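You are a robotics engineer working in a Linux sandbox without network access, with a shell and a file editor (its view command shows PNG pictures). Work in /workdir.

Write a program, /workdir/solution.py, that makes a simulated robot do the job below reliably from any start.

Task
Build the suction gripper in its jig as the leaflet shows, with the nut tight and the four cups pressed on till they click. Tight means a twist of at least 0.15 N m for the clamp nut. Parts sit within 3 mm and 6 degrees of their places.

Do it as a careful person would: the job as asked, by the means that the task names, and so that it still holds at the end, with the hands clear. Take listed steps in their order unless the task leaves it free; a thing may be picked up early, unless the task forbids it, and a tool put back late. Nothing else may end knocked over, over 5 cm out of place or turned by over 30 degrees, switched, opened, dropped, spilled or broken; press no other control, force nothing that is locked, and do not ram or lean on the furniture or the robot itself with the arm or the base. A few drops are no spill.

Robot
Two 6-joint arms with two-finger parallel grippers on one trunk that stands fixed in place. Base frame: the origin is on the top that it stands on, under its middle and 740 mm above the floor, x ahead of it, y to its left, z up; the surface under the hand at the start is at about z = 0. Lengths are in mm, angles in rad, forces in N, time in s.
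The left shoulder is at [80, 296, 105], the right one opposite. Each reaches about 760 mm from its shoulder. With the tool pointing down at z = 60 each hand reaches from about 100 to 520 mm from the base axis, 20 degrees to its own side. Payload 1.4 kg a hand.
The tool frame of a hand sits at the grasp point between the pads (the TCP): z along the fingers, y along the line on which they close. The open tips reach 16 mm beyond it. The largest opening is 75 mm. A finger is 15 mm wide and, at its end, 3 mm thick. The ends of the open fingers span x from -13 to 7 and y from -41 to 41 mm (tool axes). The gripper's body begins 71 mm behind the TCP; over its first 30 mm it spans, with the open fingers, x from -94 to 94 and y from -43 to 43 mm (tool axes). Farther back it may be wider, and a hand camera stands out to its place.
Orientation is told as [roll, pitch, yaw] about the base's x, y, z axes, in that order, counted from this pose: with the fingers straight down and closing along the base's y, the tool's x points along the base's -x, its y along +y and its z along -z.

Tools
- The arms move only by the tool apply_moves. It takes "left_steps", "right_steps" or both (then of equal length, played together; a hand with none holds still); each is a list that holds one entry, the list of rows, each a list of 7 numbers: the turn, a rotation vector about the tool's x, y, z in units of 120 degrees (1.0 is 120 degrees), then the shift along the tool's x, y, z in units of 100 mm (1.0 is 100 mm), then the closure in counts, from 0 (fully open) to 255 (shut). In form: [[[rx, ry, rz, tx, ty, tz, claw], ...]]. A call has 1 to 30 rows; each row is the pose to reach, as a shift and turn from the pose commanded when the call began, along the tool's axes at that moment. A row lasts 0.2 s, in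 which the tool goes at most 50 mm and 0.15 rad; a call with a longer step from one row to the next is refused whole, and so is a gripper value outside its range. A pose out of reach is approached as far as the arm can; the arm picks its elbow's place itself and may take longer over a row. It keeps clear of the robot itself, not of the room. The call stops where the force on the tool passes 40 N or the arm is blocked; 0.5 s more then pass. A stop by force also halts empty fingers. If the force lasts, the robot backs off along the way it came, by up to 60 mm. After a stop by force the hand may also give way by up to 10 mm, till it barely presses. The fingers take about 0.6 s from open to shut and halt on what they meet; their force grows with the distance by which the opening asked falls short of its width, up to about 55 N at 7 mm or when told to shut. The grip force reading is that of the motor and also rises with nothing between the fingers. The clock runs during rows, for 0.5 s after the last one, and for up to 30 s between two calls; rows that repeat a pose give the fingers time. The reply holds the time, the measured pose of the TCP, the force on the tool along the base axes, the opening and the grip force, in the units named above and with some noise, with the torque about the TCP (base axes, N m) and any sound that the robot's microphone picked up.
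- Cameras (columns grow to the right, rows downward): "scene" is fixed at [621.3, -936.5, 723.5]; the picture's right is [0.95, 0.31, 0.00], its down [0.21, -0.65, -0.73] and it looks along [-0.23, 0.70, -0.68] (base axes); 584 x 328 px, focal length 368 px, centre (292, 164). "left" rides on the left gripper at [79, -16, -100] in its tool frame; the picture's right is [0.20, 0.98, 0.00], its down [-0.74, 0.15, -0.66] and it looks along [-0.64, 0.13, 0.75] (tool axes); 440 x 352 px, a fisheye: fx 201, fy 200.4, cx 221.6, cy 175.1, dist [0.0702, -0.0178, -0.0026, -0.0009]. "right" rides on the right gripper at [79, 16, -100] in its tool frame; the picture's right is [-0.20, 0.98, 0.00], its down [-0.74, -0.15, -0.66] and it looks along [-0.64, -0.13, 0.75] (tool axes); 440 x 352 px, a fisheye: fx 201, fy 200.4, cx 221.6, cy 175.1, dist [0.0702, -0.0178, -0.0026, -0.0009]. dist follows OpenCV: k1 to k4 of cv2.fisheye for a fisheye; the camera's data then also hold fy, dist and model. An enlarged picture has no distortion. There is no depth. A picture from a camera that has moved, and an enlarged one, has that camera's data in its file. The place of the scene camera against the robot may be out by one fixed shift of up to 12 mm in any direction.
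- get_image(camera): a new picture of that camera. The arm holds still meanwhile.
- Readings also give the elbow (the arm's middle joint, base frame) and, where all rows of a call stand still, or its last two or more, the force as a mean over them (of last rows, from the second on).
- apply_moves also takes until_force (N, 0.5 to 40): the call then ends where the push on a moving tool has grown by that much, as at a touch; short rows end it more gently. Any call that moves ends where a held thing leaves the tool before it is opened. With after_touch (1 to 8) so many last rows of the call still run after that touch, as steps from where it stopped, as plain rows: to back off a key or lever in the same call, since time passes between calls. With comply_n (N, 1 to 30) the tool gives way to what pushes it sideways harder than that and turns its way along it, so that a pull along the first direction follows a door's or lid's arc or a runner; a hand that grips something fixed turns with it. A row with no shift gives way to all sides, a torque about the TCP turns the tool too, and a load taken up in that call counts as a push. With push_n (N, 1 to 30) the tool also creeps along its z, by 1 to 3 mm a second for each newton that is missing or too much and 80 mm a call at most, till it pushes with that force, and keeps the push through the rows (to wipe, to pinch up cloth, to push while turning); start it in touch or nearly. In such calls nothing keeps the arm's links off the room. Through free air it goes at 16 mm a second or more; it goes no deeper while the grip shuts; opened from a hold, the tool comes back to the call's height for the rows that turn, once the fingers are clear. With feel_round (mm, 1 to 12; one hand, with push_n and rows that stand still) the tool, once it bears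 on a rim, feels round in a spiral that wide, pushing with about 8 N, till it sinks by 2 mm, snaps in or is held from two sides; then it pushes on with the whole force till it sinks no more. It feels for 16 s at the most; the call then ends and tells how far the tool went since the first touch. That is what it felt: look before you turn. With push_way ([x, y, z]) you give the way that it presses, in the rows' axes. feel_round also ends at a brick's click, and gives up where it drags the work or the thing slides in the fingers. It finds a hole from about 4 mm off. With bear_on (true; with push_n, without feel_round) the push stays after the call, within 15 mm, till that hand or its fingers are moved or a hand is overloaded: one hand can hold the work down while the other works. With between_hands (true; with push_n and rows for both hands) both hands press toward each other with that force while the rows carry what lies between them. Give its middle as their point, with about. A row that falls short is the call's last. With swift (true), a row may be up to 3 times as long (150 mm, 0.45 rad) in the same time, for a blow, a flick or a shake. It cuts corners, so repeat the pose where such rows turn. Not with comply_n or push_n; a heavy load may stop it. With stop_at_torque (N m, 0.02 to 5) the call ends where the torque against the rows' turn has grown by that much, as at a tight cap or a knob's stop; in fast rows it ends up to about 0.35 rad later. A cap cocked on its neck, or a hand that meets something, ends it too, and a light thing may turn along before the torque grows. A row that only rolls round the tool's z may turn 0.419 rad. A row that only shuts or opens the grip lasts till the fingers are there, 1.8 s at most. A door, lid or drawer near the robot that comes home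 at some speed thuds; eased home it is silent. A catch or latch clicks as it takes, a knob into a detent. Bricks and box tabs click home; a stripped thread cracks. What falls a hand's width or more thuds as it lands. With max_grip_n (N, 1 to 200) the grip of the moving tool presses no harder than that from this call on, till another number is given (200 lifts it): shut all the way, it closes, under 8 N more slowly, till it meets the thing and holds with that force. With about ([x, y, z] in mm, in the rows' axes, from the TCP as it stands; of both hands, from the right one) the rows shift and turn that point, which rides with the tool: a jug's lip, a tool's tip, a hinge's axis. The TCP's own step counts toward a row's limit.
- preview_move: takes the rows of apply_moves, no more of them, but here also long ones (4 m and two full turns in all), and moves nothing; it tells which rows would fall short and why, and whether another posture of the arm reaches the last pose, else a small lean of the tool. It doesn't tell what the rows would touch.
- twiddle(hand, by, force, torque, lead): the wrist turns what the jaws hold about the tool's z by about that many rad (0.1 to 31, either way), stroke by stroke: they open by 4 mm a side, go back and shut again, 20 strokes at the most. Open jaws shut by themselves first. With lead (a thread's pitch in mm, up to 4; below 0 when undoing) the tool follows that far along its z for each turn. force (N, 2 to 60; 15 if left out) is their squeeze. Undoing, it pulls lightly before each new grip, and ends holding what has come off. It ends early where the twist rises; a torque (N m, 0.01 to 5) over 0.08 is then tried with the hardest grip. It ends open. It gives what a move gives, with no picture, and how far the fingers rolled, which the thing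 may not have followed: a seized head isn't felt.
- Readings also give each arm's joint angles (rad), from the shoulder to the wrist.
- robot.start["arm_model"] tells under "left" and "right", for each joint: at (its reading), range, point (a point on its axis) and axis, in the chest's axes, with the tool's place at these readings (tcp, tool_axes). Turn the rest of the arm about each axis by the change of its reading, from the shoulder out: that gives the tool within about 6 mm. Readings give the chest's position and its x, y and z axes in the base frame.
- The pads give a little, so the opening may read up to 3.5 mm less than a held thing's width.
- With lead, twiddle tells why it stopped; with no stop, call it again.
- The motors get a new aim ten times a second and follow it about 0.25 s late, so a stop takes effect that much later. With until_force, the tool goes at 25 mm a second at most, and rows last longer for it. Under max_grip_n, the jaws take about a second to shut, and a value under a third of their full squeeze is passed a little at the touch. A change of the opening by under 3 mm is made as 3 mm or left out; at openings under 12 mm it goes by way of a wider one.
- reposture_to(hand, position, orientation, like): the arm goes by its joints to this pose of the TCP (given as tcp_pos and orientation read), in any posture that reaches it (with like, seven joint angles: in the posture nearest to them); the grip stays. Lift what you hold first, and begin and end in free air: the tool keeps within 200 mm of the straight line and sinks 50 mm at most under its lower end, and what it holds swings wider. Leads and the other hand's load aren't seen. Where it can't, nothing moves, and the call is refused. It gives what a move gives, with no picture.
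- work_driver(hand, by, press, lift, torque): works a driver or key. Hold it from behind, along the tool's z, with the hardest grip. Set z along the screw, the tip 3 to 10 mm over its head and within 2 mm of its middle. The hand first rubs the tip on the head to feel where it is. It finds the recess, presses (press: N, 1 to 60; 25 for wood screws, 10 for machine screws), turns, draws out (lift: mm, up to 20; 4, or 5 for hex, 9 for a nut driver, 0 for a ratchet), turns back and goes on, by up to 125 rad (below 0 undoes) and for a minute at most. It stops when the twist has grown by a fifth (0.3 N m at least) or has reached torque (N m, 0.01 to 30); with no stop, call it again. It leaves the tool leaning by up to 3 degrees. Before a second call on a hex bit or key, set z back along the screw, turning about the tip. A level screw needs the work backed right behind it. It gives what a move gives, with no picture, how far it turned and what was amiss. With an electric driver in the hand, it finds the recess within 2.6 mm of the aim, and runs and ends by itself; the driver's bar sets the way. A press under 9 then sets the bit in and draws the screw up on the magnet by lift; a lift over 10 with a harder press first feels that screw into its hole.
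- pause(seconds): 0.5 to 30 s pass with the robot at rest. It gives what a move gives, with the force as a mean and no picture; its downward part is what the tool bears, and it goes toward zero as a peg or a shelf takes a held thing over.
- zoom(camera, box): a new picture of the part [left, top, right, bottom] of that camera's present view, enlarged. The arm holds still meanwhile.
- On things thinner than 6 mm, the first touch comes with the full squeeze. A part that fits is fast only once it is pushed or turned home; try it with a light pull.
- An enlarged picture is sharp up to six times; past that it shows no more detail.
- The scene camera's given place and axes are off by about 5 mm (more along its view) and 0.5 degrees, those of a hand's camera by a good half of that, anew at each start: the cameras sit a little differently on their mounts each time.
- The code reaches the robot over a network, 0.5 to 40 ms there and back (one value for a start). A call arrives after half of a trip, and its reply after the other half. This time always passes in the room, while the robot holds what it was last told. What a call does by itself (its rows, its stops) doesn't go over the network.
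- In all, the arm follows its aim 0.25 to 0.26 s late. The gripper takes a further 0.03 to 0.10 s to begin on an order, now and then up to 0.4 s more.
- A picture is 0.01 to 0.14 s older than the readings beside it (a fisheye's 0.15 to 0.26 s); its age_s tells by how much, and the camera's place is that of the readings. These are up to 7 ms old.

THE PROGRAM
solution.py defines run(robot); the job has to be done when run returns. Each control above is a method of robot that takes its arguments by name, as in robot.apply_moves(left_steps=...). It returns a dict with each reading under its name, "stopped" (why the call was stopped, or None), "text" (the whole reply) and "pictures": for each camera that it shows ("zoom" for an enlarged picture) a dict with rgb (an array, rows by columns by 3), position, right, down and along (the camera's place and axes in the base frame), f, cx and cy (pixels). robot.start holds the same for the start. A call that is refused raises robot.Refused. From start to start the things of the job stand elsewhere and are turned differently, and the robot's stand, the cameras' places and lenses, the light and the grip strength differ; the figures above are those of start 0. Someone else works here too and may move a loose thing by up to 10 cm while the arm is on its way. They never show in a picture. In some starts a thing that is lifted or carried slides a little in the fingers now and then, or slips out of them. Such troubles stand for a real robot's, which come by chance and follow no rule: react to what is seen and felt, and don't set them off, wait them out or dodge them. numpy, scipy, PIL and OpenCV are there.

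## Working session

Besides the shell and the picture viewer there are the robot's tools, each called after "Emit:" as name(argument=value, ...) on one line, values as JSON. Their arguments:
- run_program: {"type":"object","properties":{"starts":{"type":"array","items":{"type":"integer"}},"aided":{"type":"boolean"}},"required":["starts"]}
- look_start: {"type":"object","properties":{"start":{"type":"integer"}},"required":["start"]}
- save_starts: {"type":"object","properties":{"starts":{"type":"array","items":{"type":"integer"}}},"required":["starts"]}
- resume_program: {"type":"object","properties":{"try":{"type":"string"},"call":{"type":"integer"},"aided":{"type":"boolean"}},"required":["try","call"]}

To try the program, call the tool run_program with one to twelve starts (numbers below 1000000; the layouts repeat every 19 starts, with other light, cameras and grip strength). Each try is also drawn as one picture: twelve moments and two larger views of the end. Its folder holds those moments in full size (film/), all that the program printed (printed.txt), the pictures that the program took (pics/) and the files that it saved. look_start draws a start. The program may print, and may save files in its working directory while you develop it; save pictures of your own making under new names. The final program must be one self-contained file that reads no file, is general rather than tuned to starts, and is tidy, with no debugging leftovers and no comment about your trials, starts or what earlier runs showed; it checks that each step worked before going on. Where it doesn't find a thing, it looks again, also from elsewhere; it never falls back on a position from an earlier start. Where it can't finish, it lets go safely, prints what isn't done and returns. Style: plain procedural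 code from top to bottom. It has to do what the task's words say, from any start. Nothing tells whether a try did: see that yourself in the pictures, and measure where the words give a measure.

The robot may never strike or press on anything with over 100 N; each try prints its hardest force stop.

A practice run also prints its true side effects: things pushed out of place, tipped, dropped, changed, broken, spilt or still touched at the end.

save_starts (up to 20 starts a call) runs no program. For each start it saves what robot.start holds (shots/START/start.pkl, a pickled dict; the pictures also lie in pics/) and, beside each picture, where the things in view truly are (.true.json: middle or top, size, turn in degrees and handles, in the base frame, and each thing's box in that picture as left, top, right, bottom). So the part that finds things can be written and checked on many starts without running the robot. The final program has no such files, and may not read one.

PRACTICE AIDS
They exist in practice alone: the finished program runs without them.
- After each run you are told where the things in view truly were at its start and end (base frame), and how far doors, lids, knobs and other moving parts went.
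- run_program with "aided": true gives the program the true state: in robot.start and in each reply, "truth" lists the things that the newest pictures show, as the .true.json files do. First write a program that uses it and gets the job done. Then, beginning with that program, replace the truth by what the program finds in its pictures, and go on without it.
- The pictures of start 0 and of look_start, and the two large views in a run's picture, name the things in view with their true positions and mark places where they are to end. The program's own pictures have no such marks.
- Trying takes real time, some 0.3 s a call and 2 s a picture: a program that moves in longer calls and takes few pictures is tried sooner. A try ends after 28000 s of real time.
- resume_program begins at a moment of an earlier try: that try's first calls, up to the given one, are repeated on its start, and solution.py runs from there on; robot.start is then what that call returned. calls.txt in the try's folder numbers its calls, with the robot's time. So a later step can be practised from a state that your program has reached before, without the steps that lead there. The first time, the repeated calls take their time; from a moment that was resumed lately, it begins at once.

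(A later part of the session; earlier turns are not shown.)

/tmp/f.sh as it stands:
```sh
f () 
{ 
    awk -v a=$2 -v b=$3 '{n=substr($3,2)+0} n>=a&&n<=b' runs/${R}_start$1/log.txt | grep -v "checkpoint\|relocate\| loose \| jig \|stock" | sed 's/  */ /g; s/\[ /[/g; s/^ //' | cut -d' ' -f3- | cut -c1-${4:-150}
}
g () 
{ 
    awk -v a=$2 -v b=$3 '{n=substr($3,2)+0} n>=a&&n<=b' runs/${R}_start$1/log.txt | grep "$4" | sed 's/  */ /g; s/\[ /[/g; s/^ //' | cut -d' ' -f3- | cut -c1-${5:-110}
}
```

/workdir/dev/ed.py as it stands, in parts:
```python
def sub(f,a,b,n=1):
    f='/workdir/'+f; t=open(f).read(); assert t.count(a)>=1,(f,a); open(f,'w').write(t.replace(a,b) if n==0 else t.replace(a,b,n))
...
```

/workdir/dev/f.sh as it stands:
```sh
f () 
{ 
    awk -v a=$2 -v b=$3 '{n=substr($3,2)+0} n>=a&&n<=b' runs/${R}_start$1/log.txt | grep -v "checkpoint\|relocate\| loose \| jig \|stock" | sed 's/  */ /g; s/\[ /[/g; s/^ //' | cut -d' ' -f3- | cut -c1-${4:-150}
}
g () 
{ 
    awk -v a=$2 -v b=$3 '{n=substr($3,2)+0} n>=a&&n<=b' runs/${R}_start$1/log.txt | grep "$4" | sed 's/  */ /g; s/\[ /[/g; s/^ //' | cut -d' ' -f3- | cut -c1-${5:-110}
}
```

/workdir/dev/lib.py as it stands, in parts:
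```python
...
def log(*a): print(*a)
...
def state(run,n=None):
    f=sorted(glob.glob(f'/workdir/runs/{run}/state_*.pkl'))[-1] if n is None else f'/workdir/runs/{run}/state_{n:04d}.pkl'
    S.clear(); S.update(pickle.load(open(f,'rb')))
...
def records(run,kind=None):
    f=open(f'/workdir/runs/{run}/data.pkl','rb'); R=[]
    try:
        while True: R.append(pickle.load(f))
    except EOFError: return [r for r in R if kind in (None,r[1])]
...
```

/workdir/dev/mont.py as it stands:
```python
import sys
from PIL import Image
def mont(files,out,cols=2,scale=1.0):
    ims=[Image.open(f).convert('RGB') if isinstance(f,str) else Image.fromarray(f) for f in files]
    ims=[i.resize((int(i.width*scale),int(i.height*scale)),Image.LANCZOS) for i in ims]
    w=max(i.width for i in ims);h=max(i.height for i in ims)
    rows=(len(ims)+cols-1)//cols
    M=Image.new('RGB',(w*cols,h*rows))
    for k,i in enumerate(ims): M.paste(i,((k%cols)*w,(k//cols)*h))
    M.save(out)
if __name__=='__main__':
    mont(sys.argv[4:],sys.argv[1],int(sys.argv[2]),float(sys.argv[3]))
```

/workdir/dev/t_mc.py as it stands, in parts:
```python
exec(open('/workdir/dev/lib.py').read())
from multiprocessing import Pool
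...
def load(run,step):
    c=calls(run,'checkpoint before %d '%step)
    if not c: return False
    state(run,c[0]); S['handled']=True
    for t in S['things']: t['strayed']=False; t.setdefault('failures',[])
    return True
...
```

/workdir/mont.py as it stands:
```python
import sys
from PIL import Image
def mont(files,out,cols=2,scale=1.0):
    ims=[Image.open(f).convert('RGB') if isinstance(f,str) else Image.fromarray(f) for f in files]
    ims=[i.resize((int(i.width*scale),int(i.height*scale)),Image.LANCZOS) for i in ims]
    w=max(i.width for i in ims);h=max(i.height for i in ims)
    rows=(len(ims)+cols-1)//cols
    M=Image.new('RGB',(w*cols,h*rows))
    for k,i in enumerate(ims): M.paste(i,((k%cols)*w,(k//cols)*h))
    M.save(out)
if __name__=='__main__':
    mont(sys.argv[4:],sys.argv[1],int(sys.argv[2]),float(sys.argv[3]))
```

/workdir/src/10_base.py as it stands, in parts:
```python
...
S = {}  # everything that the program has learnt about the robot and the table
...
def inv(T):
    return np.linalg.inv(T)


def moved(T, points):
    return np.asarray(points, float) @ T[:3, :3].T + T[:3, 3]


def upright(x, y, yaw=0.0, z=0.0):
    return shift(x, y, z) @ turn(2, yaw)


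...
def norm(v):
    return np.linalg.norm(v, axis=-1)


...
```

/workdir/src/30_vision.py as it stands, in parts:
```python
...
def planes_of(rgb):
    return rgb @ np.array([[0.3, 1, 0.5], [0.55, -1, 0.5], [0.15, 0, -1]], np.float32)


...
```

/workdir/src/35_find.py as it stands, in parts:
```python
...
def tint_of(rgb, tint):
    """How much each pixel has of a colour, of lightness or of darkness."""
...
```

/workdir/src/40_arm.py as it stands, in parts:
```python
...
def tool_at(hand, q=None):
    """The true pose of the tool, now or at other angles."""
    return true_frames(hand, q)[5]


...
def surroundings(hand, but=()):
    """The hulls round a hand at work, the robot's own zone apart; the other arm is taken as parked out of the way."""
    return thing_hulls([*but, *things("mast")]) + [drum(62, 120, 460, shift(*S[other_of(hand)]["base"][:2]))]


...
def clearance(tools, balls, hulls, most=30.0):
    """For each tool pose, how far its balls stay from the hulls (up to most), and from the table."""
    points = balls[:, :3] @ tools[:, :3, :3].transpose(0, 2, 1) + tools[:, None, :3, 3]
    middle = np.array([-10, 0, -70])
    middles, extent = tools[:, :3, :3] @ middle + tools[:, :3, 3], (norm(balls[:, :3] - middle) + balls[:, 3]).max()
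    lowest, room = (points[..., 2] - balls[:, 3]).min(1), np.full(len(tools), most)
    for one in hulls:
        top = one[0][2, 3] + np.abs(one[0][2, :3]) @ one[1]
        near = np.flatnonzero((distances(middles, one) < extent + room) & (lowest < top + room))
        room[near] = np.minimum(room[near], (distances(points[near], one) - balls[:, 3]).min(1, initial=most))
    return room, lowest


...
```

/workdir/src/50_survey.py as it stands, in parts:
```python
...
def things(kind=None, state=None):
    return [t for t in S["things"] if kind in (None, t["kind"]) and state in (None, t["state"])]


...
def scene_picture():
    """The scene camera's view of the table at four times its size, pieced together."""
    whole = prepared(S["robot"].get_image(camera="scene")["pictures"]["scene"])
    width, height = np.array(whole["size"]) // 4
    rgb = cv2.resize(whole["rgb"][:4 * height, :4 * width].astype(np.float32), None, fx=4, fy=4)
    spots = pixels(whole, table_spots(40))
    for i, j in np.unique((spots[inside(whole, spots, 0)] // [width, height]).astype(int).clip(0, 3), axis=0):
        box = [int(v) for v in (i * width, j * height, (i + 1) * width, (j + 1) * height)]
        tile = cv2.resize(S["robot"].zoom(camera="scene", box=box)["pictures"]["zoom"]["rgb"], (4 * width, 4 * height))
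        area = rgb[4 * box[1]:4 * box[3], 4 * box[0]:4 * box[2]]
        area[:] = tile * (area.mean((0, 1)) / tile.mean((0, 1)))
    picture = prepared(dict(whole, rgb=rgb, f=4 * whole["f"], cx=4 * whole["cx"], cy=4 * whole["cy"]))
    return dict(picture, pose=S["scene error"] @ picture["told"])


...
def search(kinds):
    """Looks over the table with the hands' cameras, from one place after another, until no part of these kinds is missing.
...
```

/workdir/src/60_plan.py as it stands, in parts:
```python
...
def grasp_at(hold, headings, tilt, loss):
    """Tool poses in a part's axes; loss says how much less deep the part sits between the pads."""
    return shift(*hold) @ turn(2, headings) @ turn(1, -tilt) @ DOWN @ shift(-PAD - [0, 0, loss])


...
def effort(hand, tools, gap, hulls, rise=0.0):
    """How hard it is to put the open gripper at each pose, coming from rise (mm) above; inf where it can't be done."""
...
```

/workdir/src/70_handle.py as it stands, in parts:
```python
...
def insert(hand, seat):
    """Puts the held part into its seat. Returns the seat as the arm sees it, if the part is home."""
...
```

```bash
cd /workdir && cat src/30_vision* ; sed -n 1,157p src/35_find*
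```

```text
# ------------------------------------------------------------------ vision

def prepared(picture, pose=None):
    """Adds the camera's pose and the picture as lightness and two white-balanced colour planes."""
    told = shift(picture["position"])
    told[:3, :3] = Rotation.from_matrix(np.c_[picture["right"], picture["down"], picture["along"]]).as_matrix()
    rgb = picture["rgb"].astype(np.float32)
    sample = rgb[::4, ::4].reshape(-1, 3)
    sample = sample[(np.ptp(sample, axis=1) < 0.3 * sample.max(1)) & (sample.min(1) > 25) & (sample.max(1) < 250)]
    if len(sample) > 200:
        rgb /= np.median(sample / sample.mean(1, keepdims=True), axis=0).astype(np.float32)
    return dict(picture, told=told, pose=told if pose is None else pose, balanced=rgb, planes=planes_of(rgb),
                size=rgb.shape[1::-1], tints={})


def planes_of(rgb):
    return rgb @ np.array([[0.3, 1, 0.5], [0.55, -1, 0.5], [0.15, 0, -1]], np.float32)


def project(picture, points):
    """Pixels of points given in the camera's own axes."""
    x, y, z = np.moveaxis(np.asarray(points, float), -1, 0)
    if picture.get("model") == "fisheye":
        r = np.hypot(x, y) + 1e-9
        t = np.minimum(np.arctan2(r, z), 1.4)
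        scale = t * np.polyval([*picture["dist"][::-1], 1], t * t) / r
    else:
        scale = 1 / np.maximum(z, 1e-3)
    return np.stack([picture["f"] * scale * x + picture["cx"] - 0.5,
                     picture.get("fy", picture["f"]) * scale * y + picture["cy"] - 0.5], -1)


def pixels(picture, points):
    return project(picture, moved(inv(picture["pose"]), points))


def inside(picture, uv, border=2.0):
    return np.all((uv >= border) & (uv <= np.array(picture["size"]) - 1 - border), axis=-1)


def sampled(image, uv):
    flat = np.ascontiguousarray(uv, np.float32).reshape(-1, uv.shape[-2], 2)
    values = cv2.remap(image, flat, None, cv2.INTER_LINEAR, borderMode=cv2.BORDER_REPLICATE)
    return values.reshape(uv.shape[:-1] + image.shape[2:])


def cast(eye, rays, bodies):
    """Distance to, and shaded colour of, what each ray meets among (shape, pose) bodies."""
    depth, colour = np.full(len(rays), 1e9), np.tile(np.array(TABLE, float), (len(rays), 1))
    for shape, T in bodies:
        origin, local = moved(inv(T), eye), rays @ T[:3, :3]
        for part in shape:
            towards = part["middle"] - origin
            near = np.flatnonzero((local @ towards) ** 2 > towards @ towards - part["radius"] ** 2)
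            if not len(near):
                continue
            slope = local[near] @ part["normals"].T
            t = (part["offsets"] - part["normals"] @ origin) / np.where(np.abs(slope) < 1e-9, 1e-9, slope)
            entries = np.where(slope < -1e-9, t, -1e9)
            enter, leave = entries.max(1), np.where(slope >= -1e-9, t, 1e9).min(1)
            hit = (enter < leave) & (enter > 0) & (enter < depth[near])
            up = part["normals"][entries.argmax(1)[hit]] @ T[2, :3]
            depth[near[hit]] = enter[hit]
            colour[near[hit]] = part["colour"] * (0.62 + 0.38 * np.maximum(up, -0.5))[:, None]
    return depth, colour


def outline(picture, shape, T, others, most=500, faint=False):
    """Visible edge points of a shape: own coordinates, normals in the picture, and the change of colour across.

    With faint, it includes the stretches of the silhouette that have much the colour of what lies behind.
    """
    eye = picture["pose"][:3, 3]
    edges = np.vstack([np.c_[part["edges"], np.full(len(part["edges"]), part["sharp"])] for part in shape])
    sight = moved(inv(T), eye) - edges[:, :3]
    front = np.c_[np.sum(sight * edges[:, 6:9], 1), np.sum(sight * edges[:, 9:12], 1)] > 0
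    crease = front.all(1) & (np.sum(edges[:, 6:9] * edges[:, 9:12], 1) < 0.6)
    edges = edges[(front[:, 0] != front[:, 1]) | crease]
    edges = edges[inside(picture, pixels(picture, moved(T, edges[:, :3])), 4)]
    edges = edges[np.linspace(0, len(edges) - 1, min(len(edges), 2 * most)).astype(int)]
    points, along = moved(T, edges[:, :3]), edges[:, 3:6] @ T[:3, :3].T
    reach = norm(points - eye)
    across = unit(np.cross(along, points - eye))
    uv = pixels(picture, points)
    tangent = unit(pixels(picture, points + 0.1 * along) - uv)
    normal = np.c_[-tangent[:, 1], tangent[:, 0]]
    px_per_mm = np.sum((pixels(picture, points + 0.1 * across) - uv) * normal, 1) / 0.1
    aside = across / np.where(np.abs(px_per_mm) < 1e-3, 1e-3, px_per_mm)[:, None]
    rays = unit(points - eye + np.array([-2.5, -0.3, 0.3, 2.5])[:, None, None] * aside)
    depth, colour = cast(eye, rays.reshape(-1, 3), [(shape, T), *others])
    depth, colour = depth.reshape(4, -1), planes_of(colour.reshape(4, -1, 3))
    change = colour[2] - colour[1]
    clean = np.maximum(norm(colour[0] - colour[1]), norm(colour[3] - colour[2])) < 0.45 * np.maximum(norm(change), 12)
    marked = np.where(np.ptp(depth[1:3], axis=0) > 4, faint | (norm(change) > 12), edges[:, 13] * norm(change) > 12)
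    keep = clean & marked & (depth[1:3].max(0) > reach - 0.3 - norm(aside))
    return edges[keep, :3] - edges[keep, 12:13] * [0, 0, 1], normal[keep], change[keep]


def responses(picture, uv, normal, change, reach):
    """How strongly the picture shows the expected change at each half pixel along the normals.

    With no change given, any counts, lightness most: that is exact on shiny things, whose rims lose their colour.
    """
    steps = np.arange(-reach - 2, reach + 2.1, 0.5)
    line = uv[:, None] + steps[:, None] * normal[:, None]
    tangent = np.c_[-normal[:, 1], normal[:, 0]][:, None]
    profile = sum(sampled(picture["planes"], line + k * tangent) for k in (-1.2, 0, 1.2)) / 3
    slope = ndimage.gaussian_filter1d(profile, 1.8, axis=1, order=1) * 2
    if change is None:
        response = norm(slope * [1, 0.35, 0.35])
    else:
        coloured = norm(change[:, 1:]) > 25
        response = np.einsum("nsc,nc->ns", slope, unit(change * np.where(coloured[:, None], [0.05, 1, 1], [1, 0, 0])))
        response[~coloured] -= 0.5 * norm(slope[~coloured][..., 1:])
    response[~inside(picture, line, 1)] = 0
    return steps[4:-4], response[:, 4:-4]


def matches(picture, uv, normal, change, reach):
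    """Offset along each normal to the likeliest edge, and its strength."""
    steps, response = responses(picture, uv, normal, change, reach)
    peak = (response[:, 1:-1] > response[:, :-2]) & (response[:, 1:-1] >= response[:, 2:])
    merit = np.where(peak, np.minimum(response[:, 1:-1], 25) * np.exp(-(steps[1:-1] / reach) ** 2), 0)
    best, rows = merit.argmax(1) + 1, np.arange(len(uv))
    a, b, c = response[rows, best - 1], response[rows, best], response[rows, best + 1]
    return steps[best] + 0.25 * np.clip((a - c) / np.minimum(a - 2 * b + c, -1e-6), -1, 1), np.where(merit.max(1) > 0, b, 0)


def fit_pose(pictures, shape, T0, spread, others=(), reaches=(8, 4, 2.5), frame=None, start=np.zeros(6), most=500, finish=()):
    """Moves a shape until its edges lie on those in the pictures.

    spread says how far it may be from T0, in mm and rad along the axes of frame (its own, if none is given).
    Returns the pose, the share of its edges that were found, their number, and the pose's covariance.
    """
    frame = T0 if frame is None else frame
    x, rest = np.array(start, float), inv(frame) @ T0
    prior, nudges = np.diag(1 / np.square(spread)), np.diag([0.01] * 3 + [1e-4] * 3)
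    share, count, stiffness = 0.0, 0, prior
    for stage, reach in enumerate([*reaches, *finish]):
        T, found = frame @ motion(x) @ rest, []
        for picture in pictures:
            points, normal, change = outline(picture, shape, T, others, most, stage >= len(reaches))
            if len(points):
                uv = pixels(picture, moved(T, points))
                offset, strength = matches(picture, uv, normal, change if stage < len(reaches) else None, reach)
                found.append((picture, points, normal, np.sum(uv * normal, 1) + offset, strength))
        if not found:
            return T, 0.0, 0, inv(prior)
        strength = np.concatenate([f[4] for f in found])
        trust = np.clip((strength - 1) / 3, 0, 1)

        def misses(v):
            P = frame @ motion(v) @ rest
            return np.concatenate([np.sum(pixels(f[0], moved(P, f[1])) * f[2], 1) - f[3] for f in found])

        for scale in np.geomspace(0.6 * reach, max(0.15 * reach, 0.5), 4):
            miss = misses(x)
            J = np.array([(misses(x + nudge) - miss) / nudge.sum() for nudge in nudges])
            weight = trust / (1 + (miss / scale) ** 2) ** 2 / (2 * scale) ** 2
            stiffness = (J * weight) @ J.T + prior
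            x = x - np.linalg.solve(stiffness, (J * weight) @ miss + prior @ x)
        good = (np.abs(misses(x)) < 0.48 * reach) & (strength > 1.8)
        share, count = good.mean(), int(good.sum())
    return frame @ motion(x) @ rest, share, count, inv(stiffness)


def narrowing(picture, kind, T, reach):
    """How far to seek a thing's edges (pixels) in each round of a fit, beginning with reach (mm)."""
    scale = scale_at(picture, moved(T, KINDS[kind]["middle"]))
    last = max(2.5, KINDS[kind].get("rough", 0.55) * scale)
    first = max(1.2 * last, reach * scale)
    return np.geomspace(first, last, 3 + int(np.log2(first / last)))


# ----------------------------------------------------------- finding things

HUES = {"red": (-14, 11, 0.5), "orange": (13, 33, 0.5), "brass": (35, 58, 0.42), "green": (61, 170, 0.3), "blue": (195, 230, 0.5)}
ENOUGH = {"light": 0.25, "dark": 0.35, "busy": 0.25}  # how much a thing has to stand out; 0.5 for a colour


def tint_of(rgb, tint):
    """How much each pixel has of a colour, of lightness or of darkness."""
    hue, saturation, value = cv2.split(cv2.cvtColor(rgb.astype(np.float32), cv2.COLOR_RGB2HSV))
    if tint in HUES:
        low, high, least = HUES[tint]
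        off = np.abs(wrap(hue - (low + high) / 2, 360)) - (high - low) / 2
        return np.clip(0.5 - off / 4, 0, 1) * np.clip((saturation - least) * 8 + 0.5, 0, 1) * (value > 12)
    return np.log(value + 4) * (-1 if tint == "dark" else 1)


def tint_map(picture, tint, px_per_mm):
    """A picture's map of one tint; "busy" is fine detail, such as a spring's wire."""
    blur = 2 ** np.clip(np.round(np.log2(0.6 * px_per_mm) * 2) / 2, -0.5, 2) if tint == "busy" else 0.7
    if (tint, blur) not in picture["tints"]:
        if tint == "busy":
            light = np.log(picture["planes"][..., 0] + 4)
            detail = np.abs(cv2.GaussianBlur(light, (0, 0), blur) - cv2.GaussianBlur(light, (0, 0), 2.5 * blur))
            values = np.clip(cv2.GaussianBlur(detail, (0, 0), 1.5 * blur) / 0.05, 0, 1)
        else:
            values = tint_of(cv2.GaussianBlur(picture["balanced"], (0, 0), blur), tint)
        picture["tints"][tint, blur] = values.astype(np.float32)
    return picture["tints"][tint, blur]


def open_view(picture, bodies):
    """1 where none of the bodies covers the picture."""
    mask = np.ones(picture["size"][::-1], np.uint8)
    for shape, T in bodies:
        for part in shape:
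            corners = moved(inv(picture["pose"]) @ T, part["corners"])
            ahead, behind = corners[corners[:, 2] > 10], corners[corners[:, 2] <= 10]
            a, b = np.repeat(ahead, len(behind), 0), np.tile(behind, (len(ahead), 1))
            corners = np.vstack([ahead, a + (b - a) * (10 - a[:, 2:]) / (b[:, 2:] - a[:, 2:])])
            if len(corners):
                cv2.fillConvexPoly(mask, cv2.convexHull(np.clip(project(picture, corners), -3e4, 3e4).astype(np.int32)), 0)
    return cv2.copyMakeBorder(mask[1:-1, 1:-1], 1, 1, 1, 1, cv2.BORDER_CONSTANT).astype(np.float32)


def shrunk(mask, rim):
    return cv2.erode(mask, np.ones((2 * int(rim) + 1,) * 2, np.uint8))


def rays_through(picture, uv):
    local = np.concatenate([(uv + 0.5 - [picture["cx"], picture["cy"]]) / picture["f"], np.ones_like(uv[..., :1])], -1)
    return unit(local @ picture["pose"][:3, :3].T)


def at_height(picture, uv, z):
    eye, ray = picture["pose"][:3, 3], rays_through(picture, uv)
    return eye + ray * (z - eye[2]) / ray[..., 2:]


def scale_at(picture, point):
    return picture["f"] / max(moved(inv(picture["pose"]), point)[2], 20)


def blobs(picture, mask, kind, centre, reach, height):
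    """Spots at a height over the table where a blob of the kind's tint and size shows, the clearest first."""
    size, tint = KINDS[kind]["size"], KINDS[kind]["tint"]
    step = np.clip(size / 5, 2.5, 6)
    line = np.arange(-reach - 2 * size, reach + 2 * size, step)
    grid = np.stack([*np.meshgrid(centre[0] + line, centre[1] + line), np.full((len(line),) * 2, height)], -1)
    uv = pixels(picture, grid)
    seen = sampled(mask, uv)
    values = sampled(tint_map(picture, tint, scale_at(picture, [*centre[:2], 0])), uv) * seen
    (inner, cover), (outer, wide) = [[cv2.GaussianBlur(m, (0, 0), k * size / step) for m in (values, seen)] for k in (0.45, 1.4)]
    merit = np.where((cover > 0.3) & (norm(grid[..., :2] - centre[:2]) < reach), inner / (cover + 1e-6) - outer / (wide + 1e-6), 0)
    peaks = (merit == ndimage.maximum_filter(merit, int(1.5 * size / step) | 1)) & (merit > 0.03)
    return grid[peaks][np.argsort(-merit[peaks])]


def slide(picture, mask, kind, T, reach):
    """Slides a thing's silhouette over its map; returns how well it stands out at best, and the pose there."""
    shape, tint = KINDS[kind]["shape"], KINDS[kind]["tint"]
    middle = moved(T, KINDS[kind]["middle"])
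    scale = scale_at(picture, middle)
    corners = pixels(picture, moved(T, np.vstack([part["corners"] for part in shape])))
    low, high = corners.min(0), corners.max(0)
    cell = (high - low).max() / 36
    rim, spare = 4, int(np.clip(reach * scale / cell, 2, 40))
    uv = np.stack(np.meshgrid(*[np.arange(a - (rim + spare) * cell, b + (rim + spare) * cell, cell) for a, b in zip(low, high)]), -1)
    rays = rays_through(picture, uv[spare:-spare, spare:-spare])
    depth, colour = cast(picture["pose"][:3, 3], rays.reshape(-1, 3), [(shape, T)])
    body = (depth < 1e8).reshape(rays.shape[:2]).astype(np.uint8)
    around = cv2.dilate(body, np.ones((2 * rim - 1,) * 2, np.uint8)) - body
    if tint != "busy":
        shown = tint_of(colour.reshape(rays.shape), tint)
        body = body * (shown > shown[0, 0] + 0.3)
    seen = shrunk(sampled(mask, uv), 2.5 * scale / cell * (tint == "busy"))
    values = sampled(tint_map(picture, tint, scale), uv) * seen
    (inner, cover), (outer, wide) = [[cv2.matchTemplate(m, np.float32(w / max(w.sum(), 1)), cv2.TM_CCORR) for m in (values, seen)]
                                     for w in (body, around)]
    merit = np.where((cover > 0.45) & (wide > 0.3), (inner / (cover + 1e-6) - outer / (wide + 1e-6)) * np.minimum(cover + 0.3, 1), -1)
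    row, column = np.unravel_index(merit.argmax(), merit.shape)
    there = at_height(picture, pixels(picture, middle) + (np.array([column, row]) - spare) * cell, middle[2])
    return merit.max(), shift(there - middle) @ T


def find(picture, kind, centre, reach, hiding, rests=(np.eye(4),), most=1, sureness=2.0):
    """The things of a kind within reach of a spot, as (how well it fits, how well it stands out, pose), the surest first.

    hiding are the bodies that may cover them; sureness is how well the table's height is known (mm).
    """
    about, mask, found = KINDS[kind], open_view(picture, hiding), []
    height = np.mean([moved(rest, about["middle"])[2] for rest in rests])
    for blob in blobs(picture, mask, kind, np.asarray(centre, float), reach, height)[:3 * most + 3]:
        trials = []
        for rest in rests:
            folds = 1 if is_lying(rest) else about["folds"]
            poses = turn(2, np.arange(0, 2 * np.pi / folds - 0.01, np.pi / 12) if folds else [0]) @ rest
            tried = [slide(picture, mask, kind, shift(*(blob - moved(T, about["middle"]))[:2]) @ T, 0.8 * about["size"] + 2 + 10 * is_lying(rest))
                     for T in poses]
            trials += sorted(tried, key=lambda trial: -trial[0])[:2]
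        least, fits = max(ENOUGH.get(about["tint"], 0.5), 0.85 * max(standing for standing, _ in trials)), []
        for standing, T in trials:
            if standing > least:
                T, share = settle_on_table(picture, kind, T, hiding, 0.08 * about["size"] + 2, sureness)
                fits.append((share, standing, T))
        if fits:
            share, standing, T = max(fits, key=lambda fit: fit[0])
            if all(norm(T[:2, 3] - other[:2, 3]) > about["size"] for _, _, other in found):
                found.append((share, standing, T))
    return sorted(found, key=lambda f: -f[0])


def ridges_of(image, blur):
    return np.tanh(cv2.GaussianBlur(image, (0, 0), blur) - cv2.GaussianBlur(image, (0, 0), 3 * blur))


def fit_coil(picture, T, hiding):
    """Moves a spring over the table until its wire lies on the bright ridges of a picture; returns its pose and how well it fits."""
    px = scale_at(picture, T[:3, 3])
    ridges = ridges_of(np.log(picture["planes"][..., 0] + 4) / 0.08, max(0.5 * px, 0.5)) * shrunk(open_view(picture, hiding), 2.5 * px)
    for swing, swings, twist, twists, spare in ((1.45, 15, 2.7, 7, 24), (0.12, 3, 0.6, 3, 8), (0.05, 3, 0.25, 3, 3)):
        middle, trials = moved(T, KINDS["spring"]["middle"]), []
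        centre, line = pixels(picture, middle), np.arange(-40 - spare, 41 + spare) * px / 2
        window = sampled(ridges, centre + np.stack(np.meshgrid(line, line), -1))
        power = np.sqrt(cv2.matchTemplate(window ** 2, np.ones((81, 81), np.float32), cv2.TM_CCORR) + 20)
        for yaw, spin in itertools.product(np.linspace(-swing, swing, swings) if is_lying(T) else [0], np.linspace(-twist, twist, twists)):
            P, wire = shift(middle) @ turn(2, yaw) @ shift(-middle) @ T @ turn(2, spin), np.zeros((81, 81), np.uint8)
            course = 40 + (pixels(picture, moved(P, COIL) + [0, 0, 0.3]) - centre) * 2 / px
            cv2.polylines(wire, [np.int32(16 * course)], False, 255, 2, cv2.LINE_AA, 4)
            model = ridges_of(np.float32(wire) / 38, max(1, 1 / px))
            _, merit, _, place = cv2.minMaxLoc(cv2.matchTemplate(window, model / norm(model.ravel()), cv2.TM_CCORR) / power)
            trials.append((merit, shift(at_height(picture, centre + (np.array(place) - spare) * px / 2, middle[2]) - middle) @ P))
        merit, T = max(trials, key=lambda trial: trial[0])
    return T, 1.75 * merit
```

```bash
cd /workdir && ls -d runs/*_start198 runs/*_start206 runs/*_start51 runs/*_start41; for s in runs/040_start198 runs/040_start206; do tail -2 $s/log.txt | cut -c1-200; tail -3 $s/printed.txt | cut -c1-200; done; cat dev/debug.py | head -70; grep -n "tray\|stock scene hub" runs/046_start226/log.txt | cut -c1-160 | head -4; free -m
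```

```text
runs/035_start41
runs/037_start41
runs/037_start51
runs/040_start198
runs/040_start206
runs/041_start198
runs/041_start206
  71   18 #36 add cup [485.89 -70.31   0.  ] -4.559755695686443e-07
  74   18 #36 stock scene hub [(0.31, 0.59, 371, 72)]
 172   96 #65 sight jig right 1.0 258 286 [ 0.04  0.33 -0.34  1.98 -1.63  1.16] [0.08 0.17 0.19 2.03 1.57 1.2 ]
 175   99 #67 sight jig right 0.97 228 302 [ 0.2   0.73 -0.57  1.58  0.13 -2.27] [0.12 0.14 0.22 2.7  3.07 1.62]


np.set_printoptions(precision=2, suppress=True, linewidth=250)
import time, pickle
T0 = time.time()
def log(*a):
    with open("log.txt", "a") as f:
        print("%4.0f %4.0f #%d" % (time.time() - T0, S.get("t", 0), S.get("calls", 0)), *a, file=f)
def show(name, p, drawn, others=()):
    im = (255 * (np.clip(p["rgb"], 0, 255) / 255.) ** 0.65).astype(np.uint8)
    for i, (sh, T) in enumerate(drawn):
        pts, n, ch = outline(p, sh, T, list(others) + [b for j, b in enumerate(drawn) if j != i], 400, True)
        if not len(pts): continue
        uv = pixels(p, moved(T, pts)); off, st = matches(p, uv, n, None, 2.5)
        for u, o, s in zip(uv, off, st):
            cv2.circle(im, tuple((u * 16).round().astype(int)), 13, (0, 255, 0) if abs(o) < 1.2 and s > 1.8 else (255, 0, 255), -1, cv2.LINE_AA, 4)
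    cv2.putText(im, "#%d %s" % (S.get("calls", 0), name), (4, 14), 0, .5, (255, 255, 0))
    cv2.imwrite("v%04d_%s.jpg" % (S.get("calls", 0), name.replace(" ", "_")), im[..., ::-1])
def data(*a):
    with open("data.pkl", "ab") as f: pickle.dump((S.get("calls", 0),) + a, f)
def milli(T): return vector(T) * [1, 1, 1, 1000, 1000, 1000]
def resume(robot, file):
    S.update(pickle.load(open(file, "rb"))); S["robot"] = Counted(robot)
def checkpoint(name):
    bare = lambda p: {k: v for k, v in p.items() if k not in ("rgb", "balanced", "planes", "tints")}
    keep = {k: (dict(v, fisheye=bare(v["fisheye"])) if k in HANDS else bare(v) if k == "scene" else v) for k, v in S.items() if k != "robot"}
    pickle.dump(keep, open("state_%04d.pkl" % S.get("calls", 0), "wb"))
    log("checkpoint", name)
class Counted:
    def __init__(self, robot): self.robot = robot; self.start = robot.start; self.Refused = robot.Refused
    def __getattr__(self, name):
        def call(**k):
            r = getattr(self.robot, name)(**k)
            S["calls"] = S.get("calls", 0) + 1
            if r.get("truth"): S["truth"] = r["truth"]
            if name in ("zoom", "get_image"):
                self.n = self.__dict__.get("n", 0) + 1
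                light = {k: ({a: (b if a != "sightings" else [{c: d for c, d in s.items() if c != "picture"} for s in b]) for a, b in v.items() if a != "fisheye"} if k in HANDS else v) for k, v in S.items() if k not in ("robot", "scene", "heard", "overview")}
                pickle.dump((self.n, light), open("meta_%04d.pkl" % S["calls"], "wb"))
            return r
        return call
class Stop(Exception): pass
23:  46   10 #21 stock scene tray [(0.66, 0.9, 751, -237, 0)]
24:  50   10 #22    close-up tray 0.56 [ 751.44 -237.46] 0
25:  55   10 #22 stock scene hub [(0.12, 0.8, 765, -240, 0), (0.11, 0.48, -101, 358, 0), (0.11, 0.37, 211, 538, 0), (0.1, 0.38, -131, 243, 0), (0.04, 0.25, -90,
80: 193  160 #88 search right [201.46 -15.57  15.  ] 110 219 ['hub', 'tray']
               total        used        free      shared  buff/cache   available
Mem:            3984         360        2904          13         970        3624
Swap:              0           0           0
```

```bash
cd /workdir && grep -n '"balanced"\|"rgb"\]\|"tints"' src/*.py | cut -c1-170; cat > /tmp/e.py <<'E'
import sys; sys.path.insert(0,'/workdir/dev')
from ed import *
sub('src/30_vision.py','''    rgb = picture["rgb"].astype(np.float32)
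    sample = rgb[::4, ::4].reshape(-1, 3)
''','''    rgb, cast_of_light = picture["rgb"], np.ones(3, np.float32)
    sample = np.float32(rgb[::4, ::4].reshape(-1, 3))
''')
sub('src/30_vision.py','''        rgb /= np.median(sample / sample.mean(1, keepdims=True), axis=0).astype(np.float32)
    return dict(picture, told=told, pose=told if pose is None else pose, balanced=rgb, planes=planes_of(rgb),
                size=rgb.shape[1::-1], tints={})
''','''        cast_of_light = np.median(sample / sample.mean(1, keepdims=True), axis=0)
    return dict(picture, told=told, pose=told if pose is None else pose, white=cast_of_light, planes=planes_of(rgb / cast_of_light),
                size=rgb.shape[1::-1], tints={})
''')
sub('src/30_vision.py','cast_of_light','white',0)
sub('src/35_find.py','''    if (tint, blur) not in picture["tints"]:
        if tint == "busy":''','''    if (tint, blur) not in picture["tints"]:
        picture["tints"] = {key: values for key, values in picture["tints"].items() if key[0] == tint}
        if tint == "busy":''')
sub('src/35_find.py','''            values = tint_of(cv2.GaussianBlur(picture["balanced"], (0, 0), blur), tint)
        picture["tints"][tint, blur] = values.astype(np.float32)
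''','''            strips = np.array_split(picture["rgb"], 1 + picture["rgb"].size // 1500000)
            values = np.vstack([tint_of(cv2.GaussianBlur(strip / picture["white"], (0, 0), blur), tint) for strip in strips])
        picture["tints"][tint, blur] = np.float32(values)
''')
sub('src/50_survey.py','''cv2.resize(whole["rgb"][:4 * height, :4 * width].astype(np.float32), None''','''cv2.resize(whole["rgb"][:4 * height, :4 * width], None''')
sub('src/50_survey.py','''        area[:] = tile * (area.mean((0, 1)) / tile.mean((0, 1)))
''','''        area[:] = np.minimum(tile * (area.mean((0, 1)) / tile.mean((0, 1))) + 0.5, 255)
''')
sub('src/40_arm.py','''    points = balls[:, :3] @ tools[:, :3, :3].transpose(0, 2, 1) + tools[:, None, :3, 3]
''','''    if len(tools) > 1500:
        return np.hstack([clearance(some, balls, hulls, most) for some in np.array_split(tools, 1 + len(tools) // 1000)])
    points = balls[:, :3] @ tools[:, :3, :3].transpose(0, 2, 1) + tools[:, None, :3, 3]
''')
E
python3 /tmp/e.py; python3 dev/t_mem.py; python3 - <<'E'
import pickle
s=pickle.load(open('/workdir/shots/0/start.pkl','rb')); print(s['pictures']['scene']['rgb'].dtype, s['pictures']['scene']['rgb'].shape)
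E
```

```text
src/30_vision.py:9:    rgb = picture["rgb"].astype(np.float32)
src/35_find.py:22:    if (tint, blur) not in picture["tints"]:
src/35_find.py:28:            values = tint_of(cv2.GaussianBlur(picture["balanced"], (0, 0), blur), tint)
src/35_find.py:29:        picture["tints"][tint, blur] = values.astype(np.float32)
src/35_find.py:30:    return picture["tints"][tint, blur]
src/50_survey.py:59:    rgb = cv2.resize(whole["rgb"][:4 * height, :4 * width].astype(np.float32), None, fx=4, fy=4)
src/50_survey.py:63:        tile = cv2.resize(S["robot"].zoom(camera="scene", box=box)["pictures"]["zoom"]["rgb"], (4 * width, 4 * height))
base 97
scene        now   49 peak   91 rss  147 maxrss  193  0.8s
(2336, 1312)
jig          now   61 peak   90 rss  170 maxrss  195  1.7s
leaflet      now   61 peak   88 rss  197 maxrss  197  1.3s
stock        now   61 peak  127 rss  183 maxrss  251  15.4s
['hub', 'tray']
views        now    4 peak   53 rss  132 maxrss  251  0.4s
search       now    4 peak   90 rss  111 maxrss  251  0.7s
plan hub     now    4 peak   19 rss  125 maxrss  251  1.2s
plan stem    now    5 peak   19 rss  125 maxrss  251  2.9s
plan long    now    4 peak    5 rss  125 maxrss  251  0.2s
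plan short   now    4 peak    5 rss  125 maxrss  251  0.2s
plan eject   now    4 peak    4 rss  125 maxrss  251  0.1s
plan nut     now    4 peak   15 rss  125 maxrss  251  0.4s
plan sprin   now    4 peak   19 rss  125 maxrss  251  2.5s
plan cup     now    4 peak   35 rss  142 maxrss  251  12.9s
fallen       now    4 peak   21 rss  142 maxrss  251  3.0s
rake         now    6 peak   26 rss  142 maxrss  251  2.0s
uint8 (328, 584, 3)
```

```bash
cd /workdir && source dev/f.sh; R=046; n=$(grep "before 16" runs/046_start240/log.txt | awk '{print substr($3,2)}'); f 240 $n 800 140 | head -70; echo; f 235 244 290 150
```

```text
#680 inspect cup 0.77 [-0.03 0.12 0.16 0.8 2.53 -0.45]
#680 plan cup [739.65 -316.94] right cost 9.3 tilt 58 to [507.36 -385.85]
#684 measure cup 0.76 [0.29 -0. -0.04] z -0.31 0
#687 measure cup 0.79 [-0.61 -0.12 0.01] z 0.16 0
#687 second [-0.13 -0.54 0.33 0. ]
#690 settle [2.3, 0.1] [2.52 1.16 -1.34 2.92 7.1 2.11]
#693 HEARD stopped in row 3 (right hand): the held thing left the tool; the commanded pose is now the measured one
#695 closed 5.9 [-0.22 0.53 0.1 -1.67 -3.2 -2.86] [6.71 -0.12 -1. -9.12 26.15 -5.53]
#695 NOT HELD 5.9
#698 plan cup [737.39 -317.72] right cost 11.1 tilt 57 to [285.55 105.77]
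#701 rests cup [(0.79, 66), (0.12, 0), (0.79, 66), (0.41, 78), (0.2, 180)]
#701 close-up cup 0.79 [739.25 -303.4 ] 66
#701 lost cup [array([1.86, 14.31])]
#702 rests cup [(0.75, 66), (0.1, 0), (0.75, 66), (0.37, 78), (0.2, 180)]
#702 measure cup 0.78 [-0.04 0.02 0.02] z 9.28 67
#702 plan cup [739.4 -303.33] no grip
#702 plan cup [739.4 -303.33] no grip

#246 settle [1.8, 0.3] [0.16 0.32 3.8 -1.39 0.36 1.97]
#249 closed 23.7 [-0.85 0.52 -1.58 -2.62 -1.7 0.9 ] [-0.89 -0. -1.56 -0. -1.92 0. ]
#251 HEARD stopped in row 6 (right hand): the held thing left the tool; the commanded pose is now the measured one
#252 UNLOAD short arm 0.0
#253 FORGET short arm [444.99 -202.81 178.71]
#256 search right [480.93 -124.42 15. ] 91 52 ['short arm']
#256 add short arm [528.27 -196.09 0. ] 100.14961820756243
#256 plan short arm [528.27 -196.09] right cost 3.6 tilt 24 to None
#259 close-up short arm 0.31 [551.8 -190.29] 0
#259 lost short arm []
#259 FORGET short arm [528.27 -196.09 0. ]
#261 search right [554.46 -236.49 15. ] 87 66 ['short arm']
#262 close-up short arm 0.57 [520.72 -192.97] 0
#264 search right [558.02 -133.41 15. ] 76 27 ['short arm']
#264 add short arm [508.79 -195.33 0. ] 96.68475887371093
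#264 plan short arm [508.79 -195.33] right cost 3.7 tilt 24 to None
#266 leaflet 0.97 36 [-1.81 3.08 -0.01 -0.01 0.33 -1.62]
#267 close-up short arm 0.34 [531.85 -196.87] 0
#267 lost short arm []
#267 FORGET short arm [508.79 -195.33 0. ]
#269 search right [558.11 -192.99 15. ] 70 64 ['short arm']
#269 add short arm [517.77 -194.43 0. ] 96.8070843550904
#269 plan short arm [517.77 -194.43] right cost 3.6 tilt 24 to None
#271 leaflet 1.0 34 [-2.63 0.06 -0.06 0.05 0.34 -1.64]
#272 lost short arm []
#272 FORGET short arm [521.52 -198.24 0.01]
#274 search right [571.97 -223.78 15. ] 99 66 ['short arm']
#275 close-up short arm 0.45 [521.45 -189.21] 0
#277 search right [503.16 -202.88 15. ] 63 27 ['short arm']
#278 close-up short arm 0.3 [517.38 -202.57] 0
#280 search right [480.38 -363.95 15. ] 107 17 ['short arm']
#280 add short arm [512.96 -194.42 0. ] 96.9030215362628
#280 plan short arm [512.96 -194.42] right cost 3.7 tilt 24 to None
#282 leaflet 1.0 35 [-0.73 0.7 -0.01 -0.02 0.27 -1.58]
#283 lost short arm []
#283 FORGET short arm [513.86 -195.94 0.17]
#285 search right [551.41 -239.31 15. ] 88 65 ['short arm']
#286 close-up short arm 0.31 [521.74 -200.34] 0
#288 search right [504.29 -140.35 15. ] 59 28 ['short arm']
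#289 close-up short arm 0.38 [510.73 -202.26] 0
```

View /workdir/runs/046_start235/film.png

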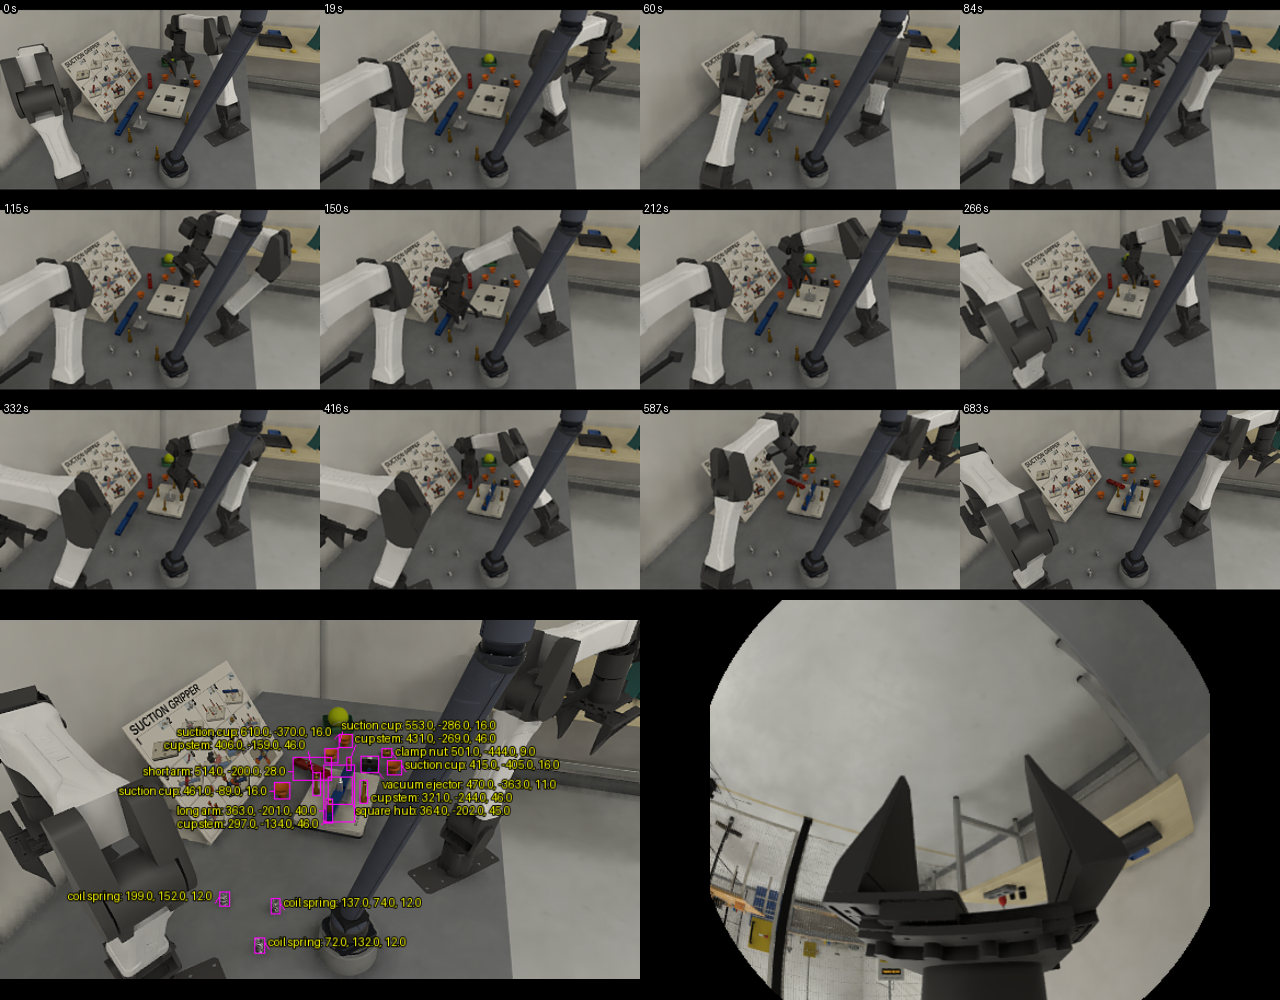

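```bash
cd /workdir && ls runs/046_start235/v02[5-9]* runs/046_start240/v06[89]* runs/046_start240/v07* | tr '\n' ' '; python3 dev/mont.py /tmp/m.png 3 0.9 $(ls runs/046_start235/v02[5-9]*.jpg | sed -n '1p;3p;5p') $(ls runs/046_start240/v06[89]*measure*.jpg runs/046_start240/v070*measure*.jpg)
```

```text
runs/046_start235/v0258_short_arm.jpg runs/046_start235/v0266_short_arm.jpg runs/046_start235/v0271_short_arm.jpg runs/046_start235/v0272_short_arm.jpg runs/046_start235/v0283_short_arm.jpg runs/046_start240/v0680_inspect_cup.jpg runs/046_start240/v0684_cup.jpg runs/046_start240/v0684_measure_cup.jpg runs/046_start240/v0687_cup.jpg runs/046_start240/v0687_measure_cup.jpg runs/046_start240/v0700_cup.jpg runs/046_start240/v0701_close-up_cup.jpg runs/046_start240/v0702_cup.jpg runs/046_start240/v0702_measure_cup.jpg 
```

View /tmp/m.png

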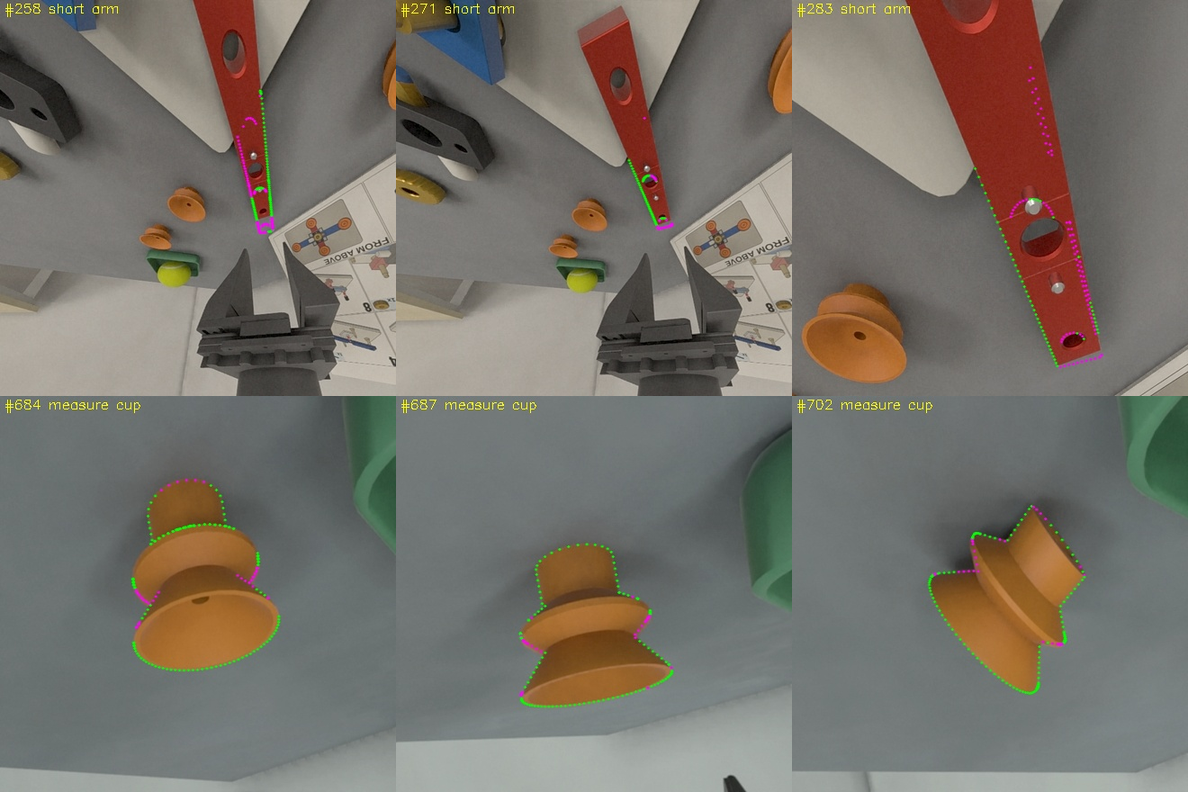

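```bash
cd /workdir && cat > /tmp/a.py <<'E'
exec(open('/workdir/dev/lib.py').read())
import re
for d in sorted(glob.glob('/workdir/runs/04[1356]_start*')):
    run=os.path.basename(d); L=open(d+'/log.txt').read().splitlines()
    for i,l in enumerate(L):
        m=re.search(r'#(\d+) plan cup .* tilt (\d+) to',l)
        if not m or int(m.group(2))<50 or 'FALLEN' in l: continue
        nxt=[x for x in L[i+1:i+40] if 'closed' in x or 'plan' in x]
        if not nxt or 'closed' not in nxt[0]: continue
        c=int(re.search(r'#(\d+)',nxt[0]).group(1))
        ms=[x for x in L[i+1:i+40] if 'measure cup' in x and int(re.search(r'#(\d+)',x).group(1))<c]
        mc=int(re.search(r'#(\d+)',ms[-1]).group(1))
        n,light=pickle.load(open(f'{d}/meta_{mc:04d}.pkl','rb')); S.clear(); S.update(light)
        R=[r for r in records(run,'send') if mc<r[0]<=c+2]
        h=R[0][2]; k=[j for j,r in enumerate(R) if r[6]<52][0]
        T=tool_at(h,R[k-1][4]); cup=min(things('cup'),key=lambda t:norm(t['pose'][:3,3]-T[:3,3]))
        rim=moved(inv(T)@cup['pose'],[0,0,30])
        print(run,'tilt',m.group(2),'r',round(norm(cup['pose'][:2,3]-S[h]['base'][:2])),'rim in tool',rim.round(1),'roll',R[k][4][5].round(2),'gaps',[r[6] for r in R[k-1:]])
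E
python3 /tmp/a.py
```

```text
041_start198 tilt 52 r 657 rim in tool [-5.7 -1.1  3.9] roll -0.11 gaps [56.9, 37.4, 29.5, 28.4, 28.4, 28.4, 28.4]
041_start202 tilt 58 r 680 rim in tool [-1.9  0.7 12.8] roll -0.15 gaps [57.6, 37.8, 29.2, 29.2, 29.2, 29.2]
043_start217 tilt 52 r 665 rim in tool [-6.  -1.1  4. ] roll -0.11 gaps [57.2, 38.5, 29.5, 28.4, 28.4, 28.4, 28.4]
043_start221 tilt 58 r 678 rim in tool [-2.6  0.2 12.3] roll -0.17 gaps [57.4, 35.0, 28.7, 28.7, 28.7, 28.7]
045_start234 tilt 59 r 712 rim in tool [-7.9  1.1 11.5] roll -0.1 gaps [57.5, 37.7, 29.9, 29.6, 29.6, 29.6]
046_start226 tilt 52 r 706 rim in tool [-9.8  1.6  1.9] roll -0.21 gaps [57.1, 37.0, 28.8, 28.3, 28.3, 28.3, 28.3]
046_start227 tilt 58 r 702 rim in tool [-3.  -0.8 11.8] roll -0.12 gaps [56.6, 38.0, 28.9, 28.3, 28.3, 28.3, 28.3]
046_start228 tilt 52 r 621 rim in tool [-6.5 -1.1  2.6] roll 0.05 gaps [57.5, 37.2, 29.2, 28.6, 28.6, 28.6, 28.6]
046_start228 tilt 56 r 666 rim in tool [-8.5  1.6  7.3] roll -0.05 gaps [56.7, 37.0, 28.8, 28.3, 28.3, 28.3, 28.3]
046_start236 tilt 52 r 656 rim in tool [-6.7  1.   2.5] roll -0.11 gaps [57.0, 38.0, 29.5, 28.5, 28.5, 28.5]
046_start237 tilt 52 r 653 rim in tool [-11.    2.5   1.8] roll -0.06 gaps [57.2, 37.6, 29.8, 28.9, 28.7, 28.7, 27.9]
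046_start240 tilt 58 r 678 rim in tool [ 0.3  1.  14. ] roll -0.17 gaps [57.6, 35.3, 7.8, 5.9, 5.9, 57.0, 57.0]
```

```bash
cd /workdir && cat > /tmp/a.py <<'E'
exec(open('/workdir/dev/lib.py').read())
state('046_start240',680)
cup=things('cup','loose')[0]; print(cup['pose'][:3,3])
combos=[(h,t,l) for h in (18,20,22,25,28,31) for t in range(48,68,1) for l in (0,2,4,6,8,9)]
heads=np.radians(np.arange(0,360,5))
tools=np.array([grasp_at((0,0,h),heads,np.radians(t),l) for h,t,l in combos])
rim=np.array([moved(inv(T[0]),[0,0,30]) for T in tools])
S['things']=[t for t in S['things'] if t['kind']!='tray']
for r in (660,670,678,690,700,712,720):
    P=upright(60+r,-317)
    cost=effort('right',P@tools,57,surroundings('right',[cup])).min(1)
    ok=np.flatnonzero(cost<np.inf); ok=ok[np.argsort(rim[ok,2])][:4]
    print(r,[(combos[k],rim[k,[0,2]].round(1).tolist(),round(float(cost[k]),1)) for k in ok])
E
python3 /tmp/a.py
```

```text
[ 739.65 -316.94   -0.77]
660 [((18, 48, 0), [-9.4, -1.0], 1.0), ((18, 49, 0), [-9.6, -0.9], 0.8), ((18, 50, 0), [-9.7, -0.7], 0.7), ((18, 51, 0), [-9.8, -0.6], 0.5)]
670 [((18, 49, 0), [-9.6, -0.9], 1.4), ((18, 50, 0), [-9.7, -0.7], 1.1), ((18, 51, 0), [-9.8, -0.6], 0.9), ((20, 49, 0), [-8.0, 0.4], 1.4)]
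678 [((18, 51, 0), [-9.8, -0.6], 1.4), ((20, 51, 0), [-8.3, 0.7], 1.4), ((20, 52, 0), [-8.4, 0.8], 1.2), ((18, 50, 2), [-9.7, 1.3], 1.6)]
690 [((25, 54, 0), [-4.5, 4.1], 1.6), ((22, 54, 2), [-7.0, 4.3], 1.4), ((20, 53, 4), [-8.5, 5.0], 1.6), ((18, 53, 6), [-10.1, 5.8], 1.4)]
700 [((31, 57, 0), [0.3, 7.5], 1.6), ((31, 57, 2), [0.3, 9.5], 1.5), ((28, 56, 4), [-2.2, 9.9], 1.6), ((28, 57, 4), [-2.2, 9.9], 1.3)]
712 [((31, 59, 8), [0.4, 15.5], 1.5), ((31, 59, 9), [0.4, 16.5], 1.4)]
720 []
```

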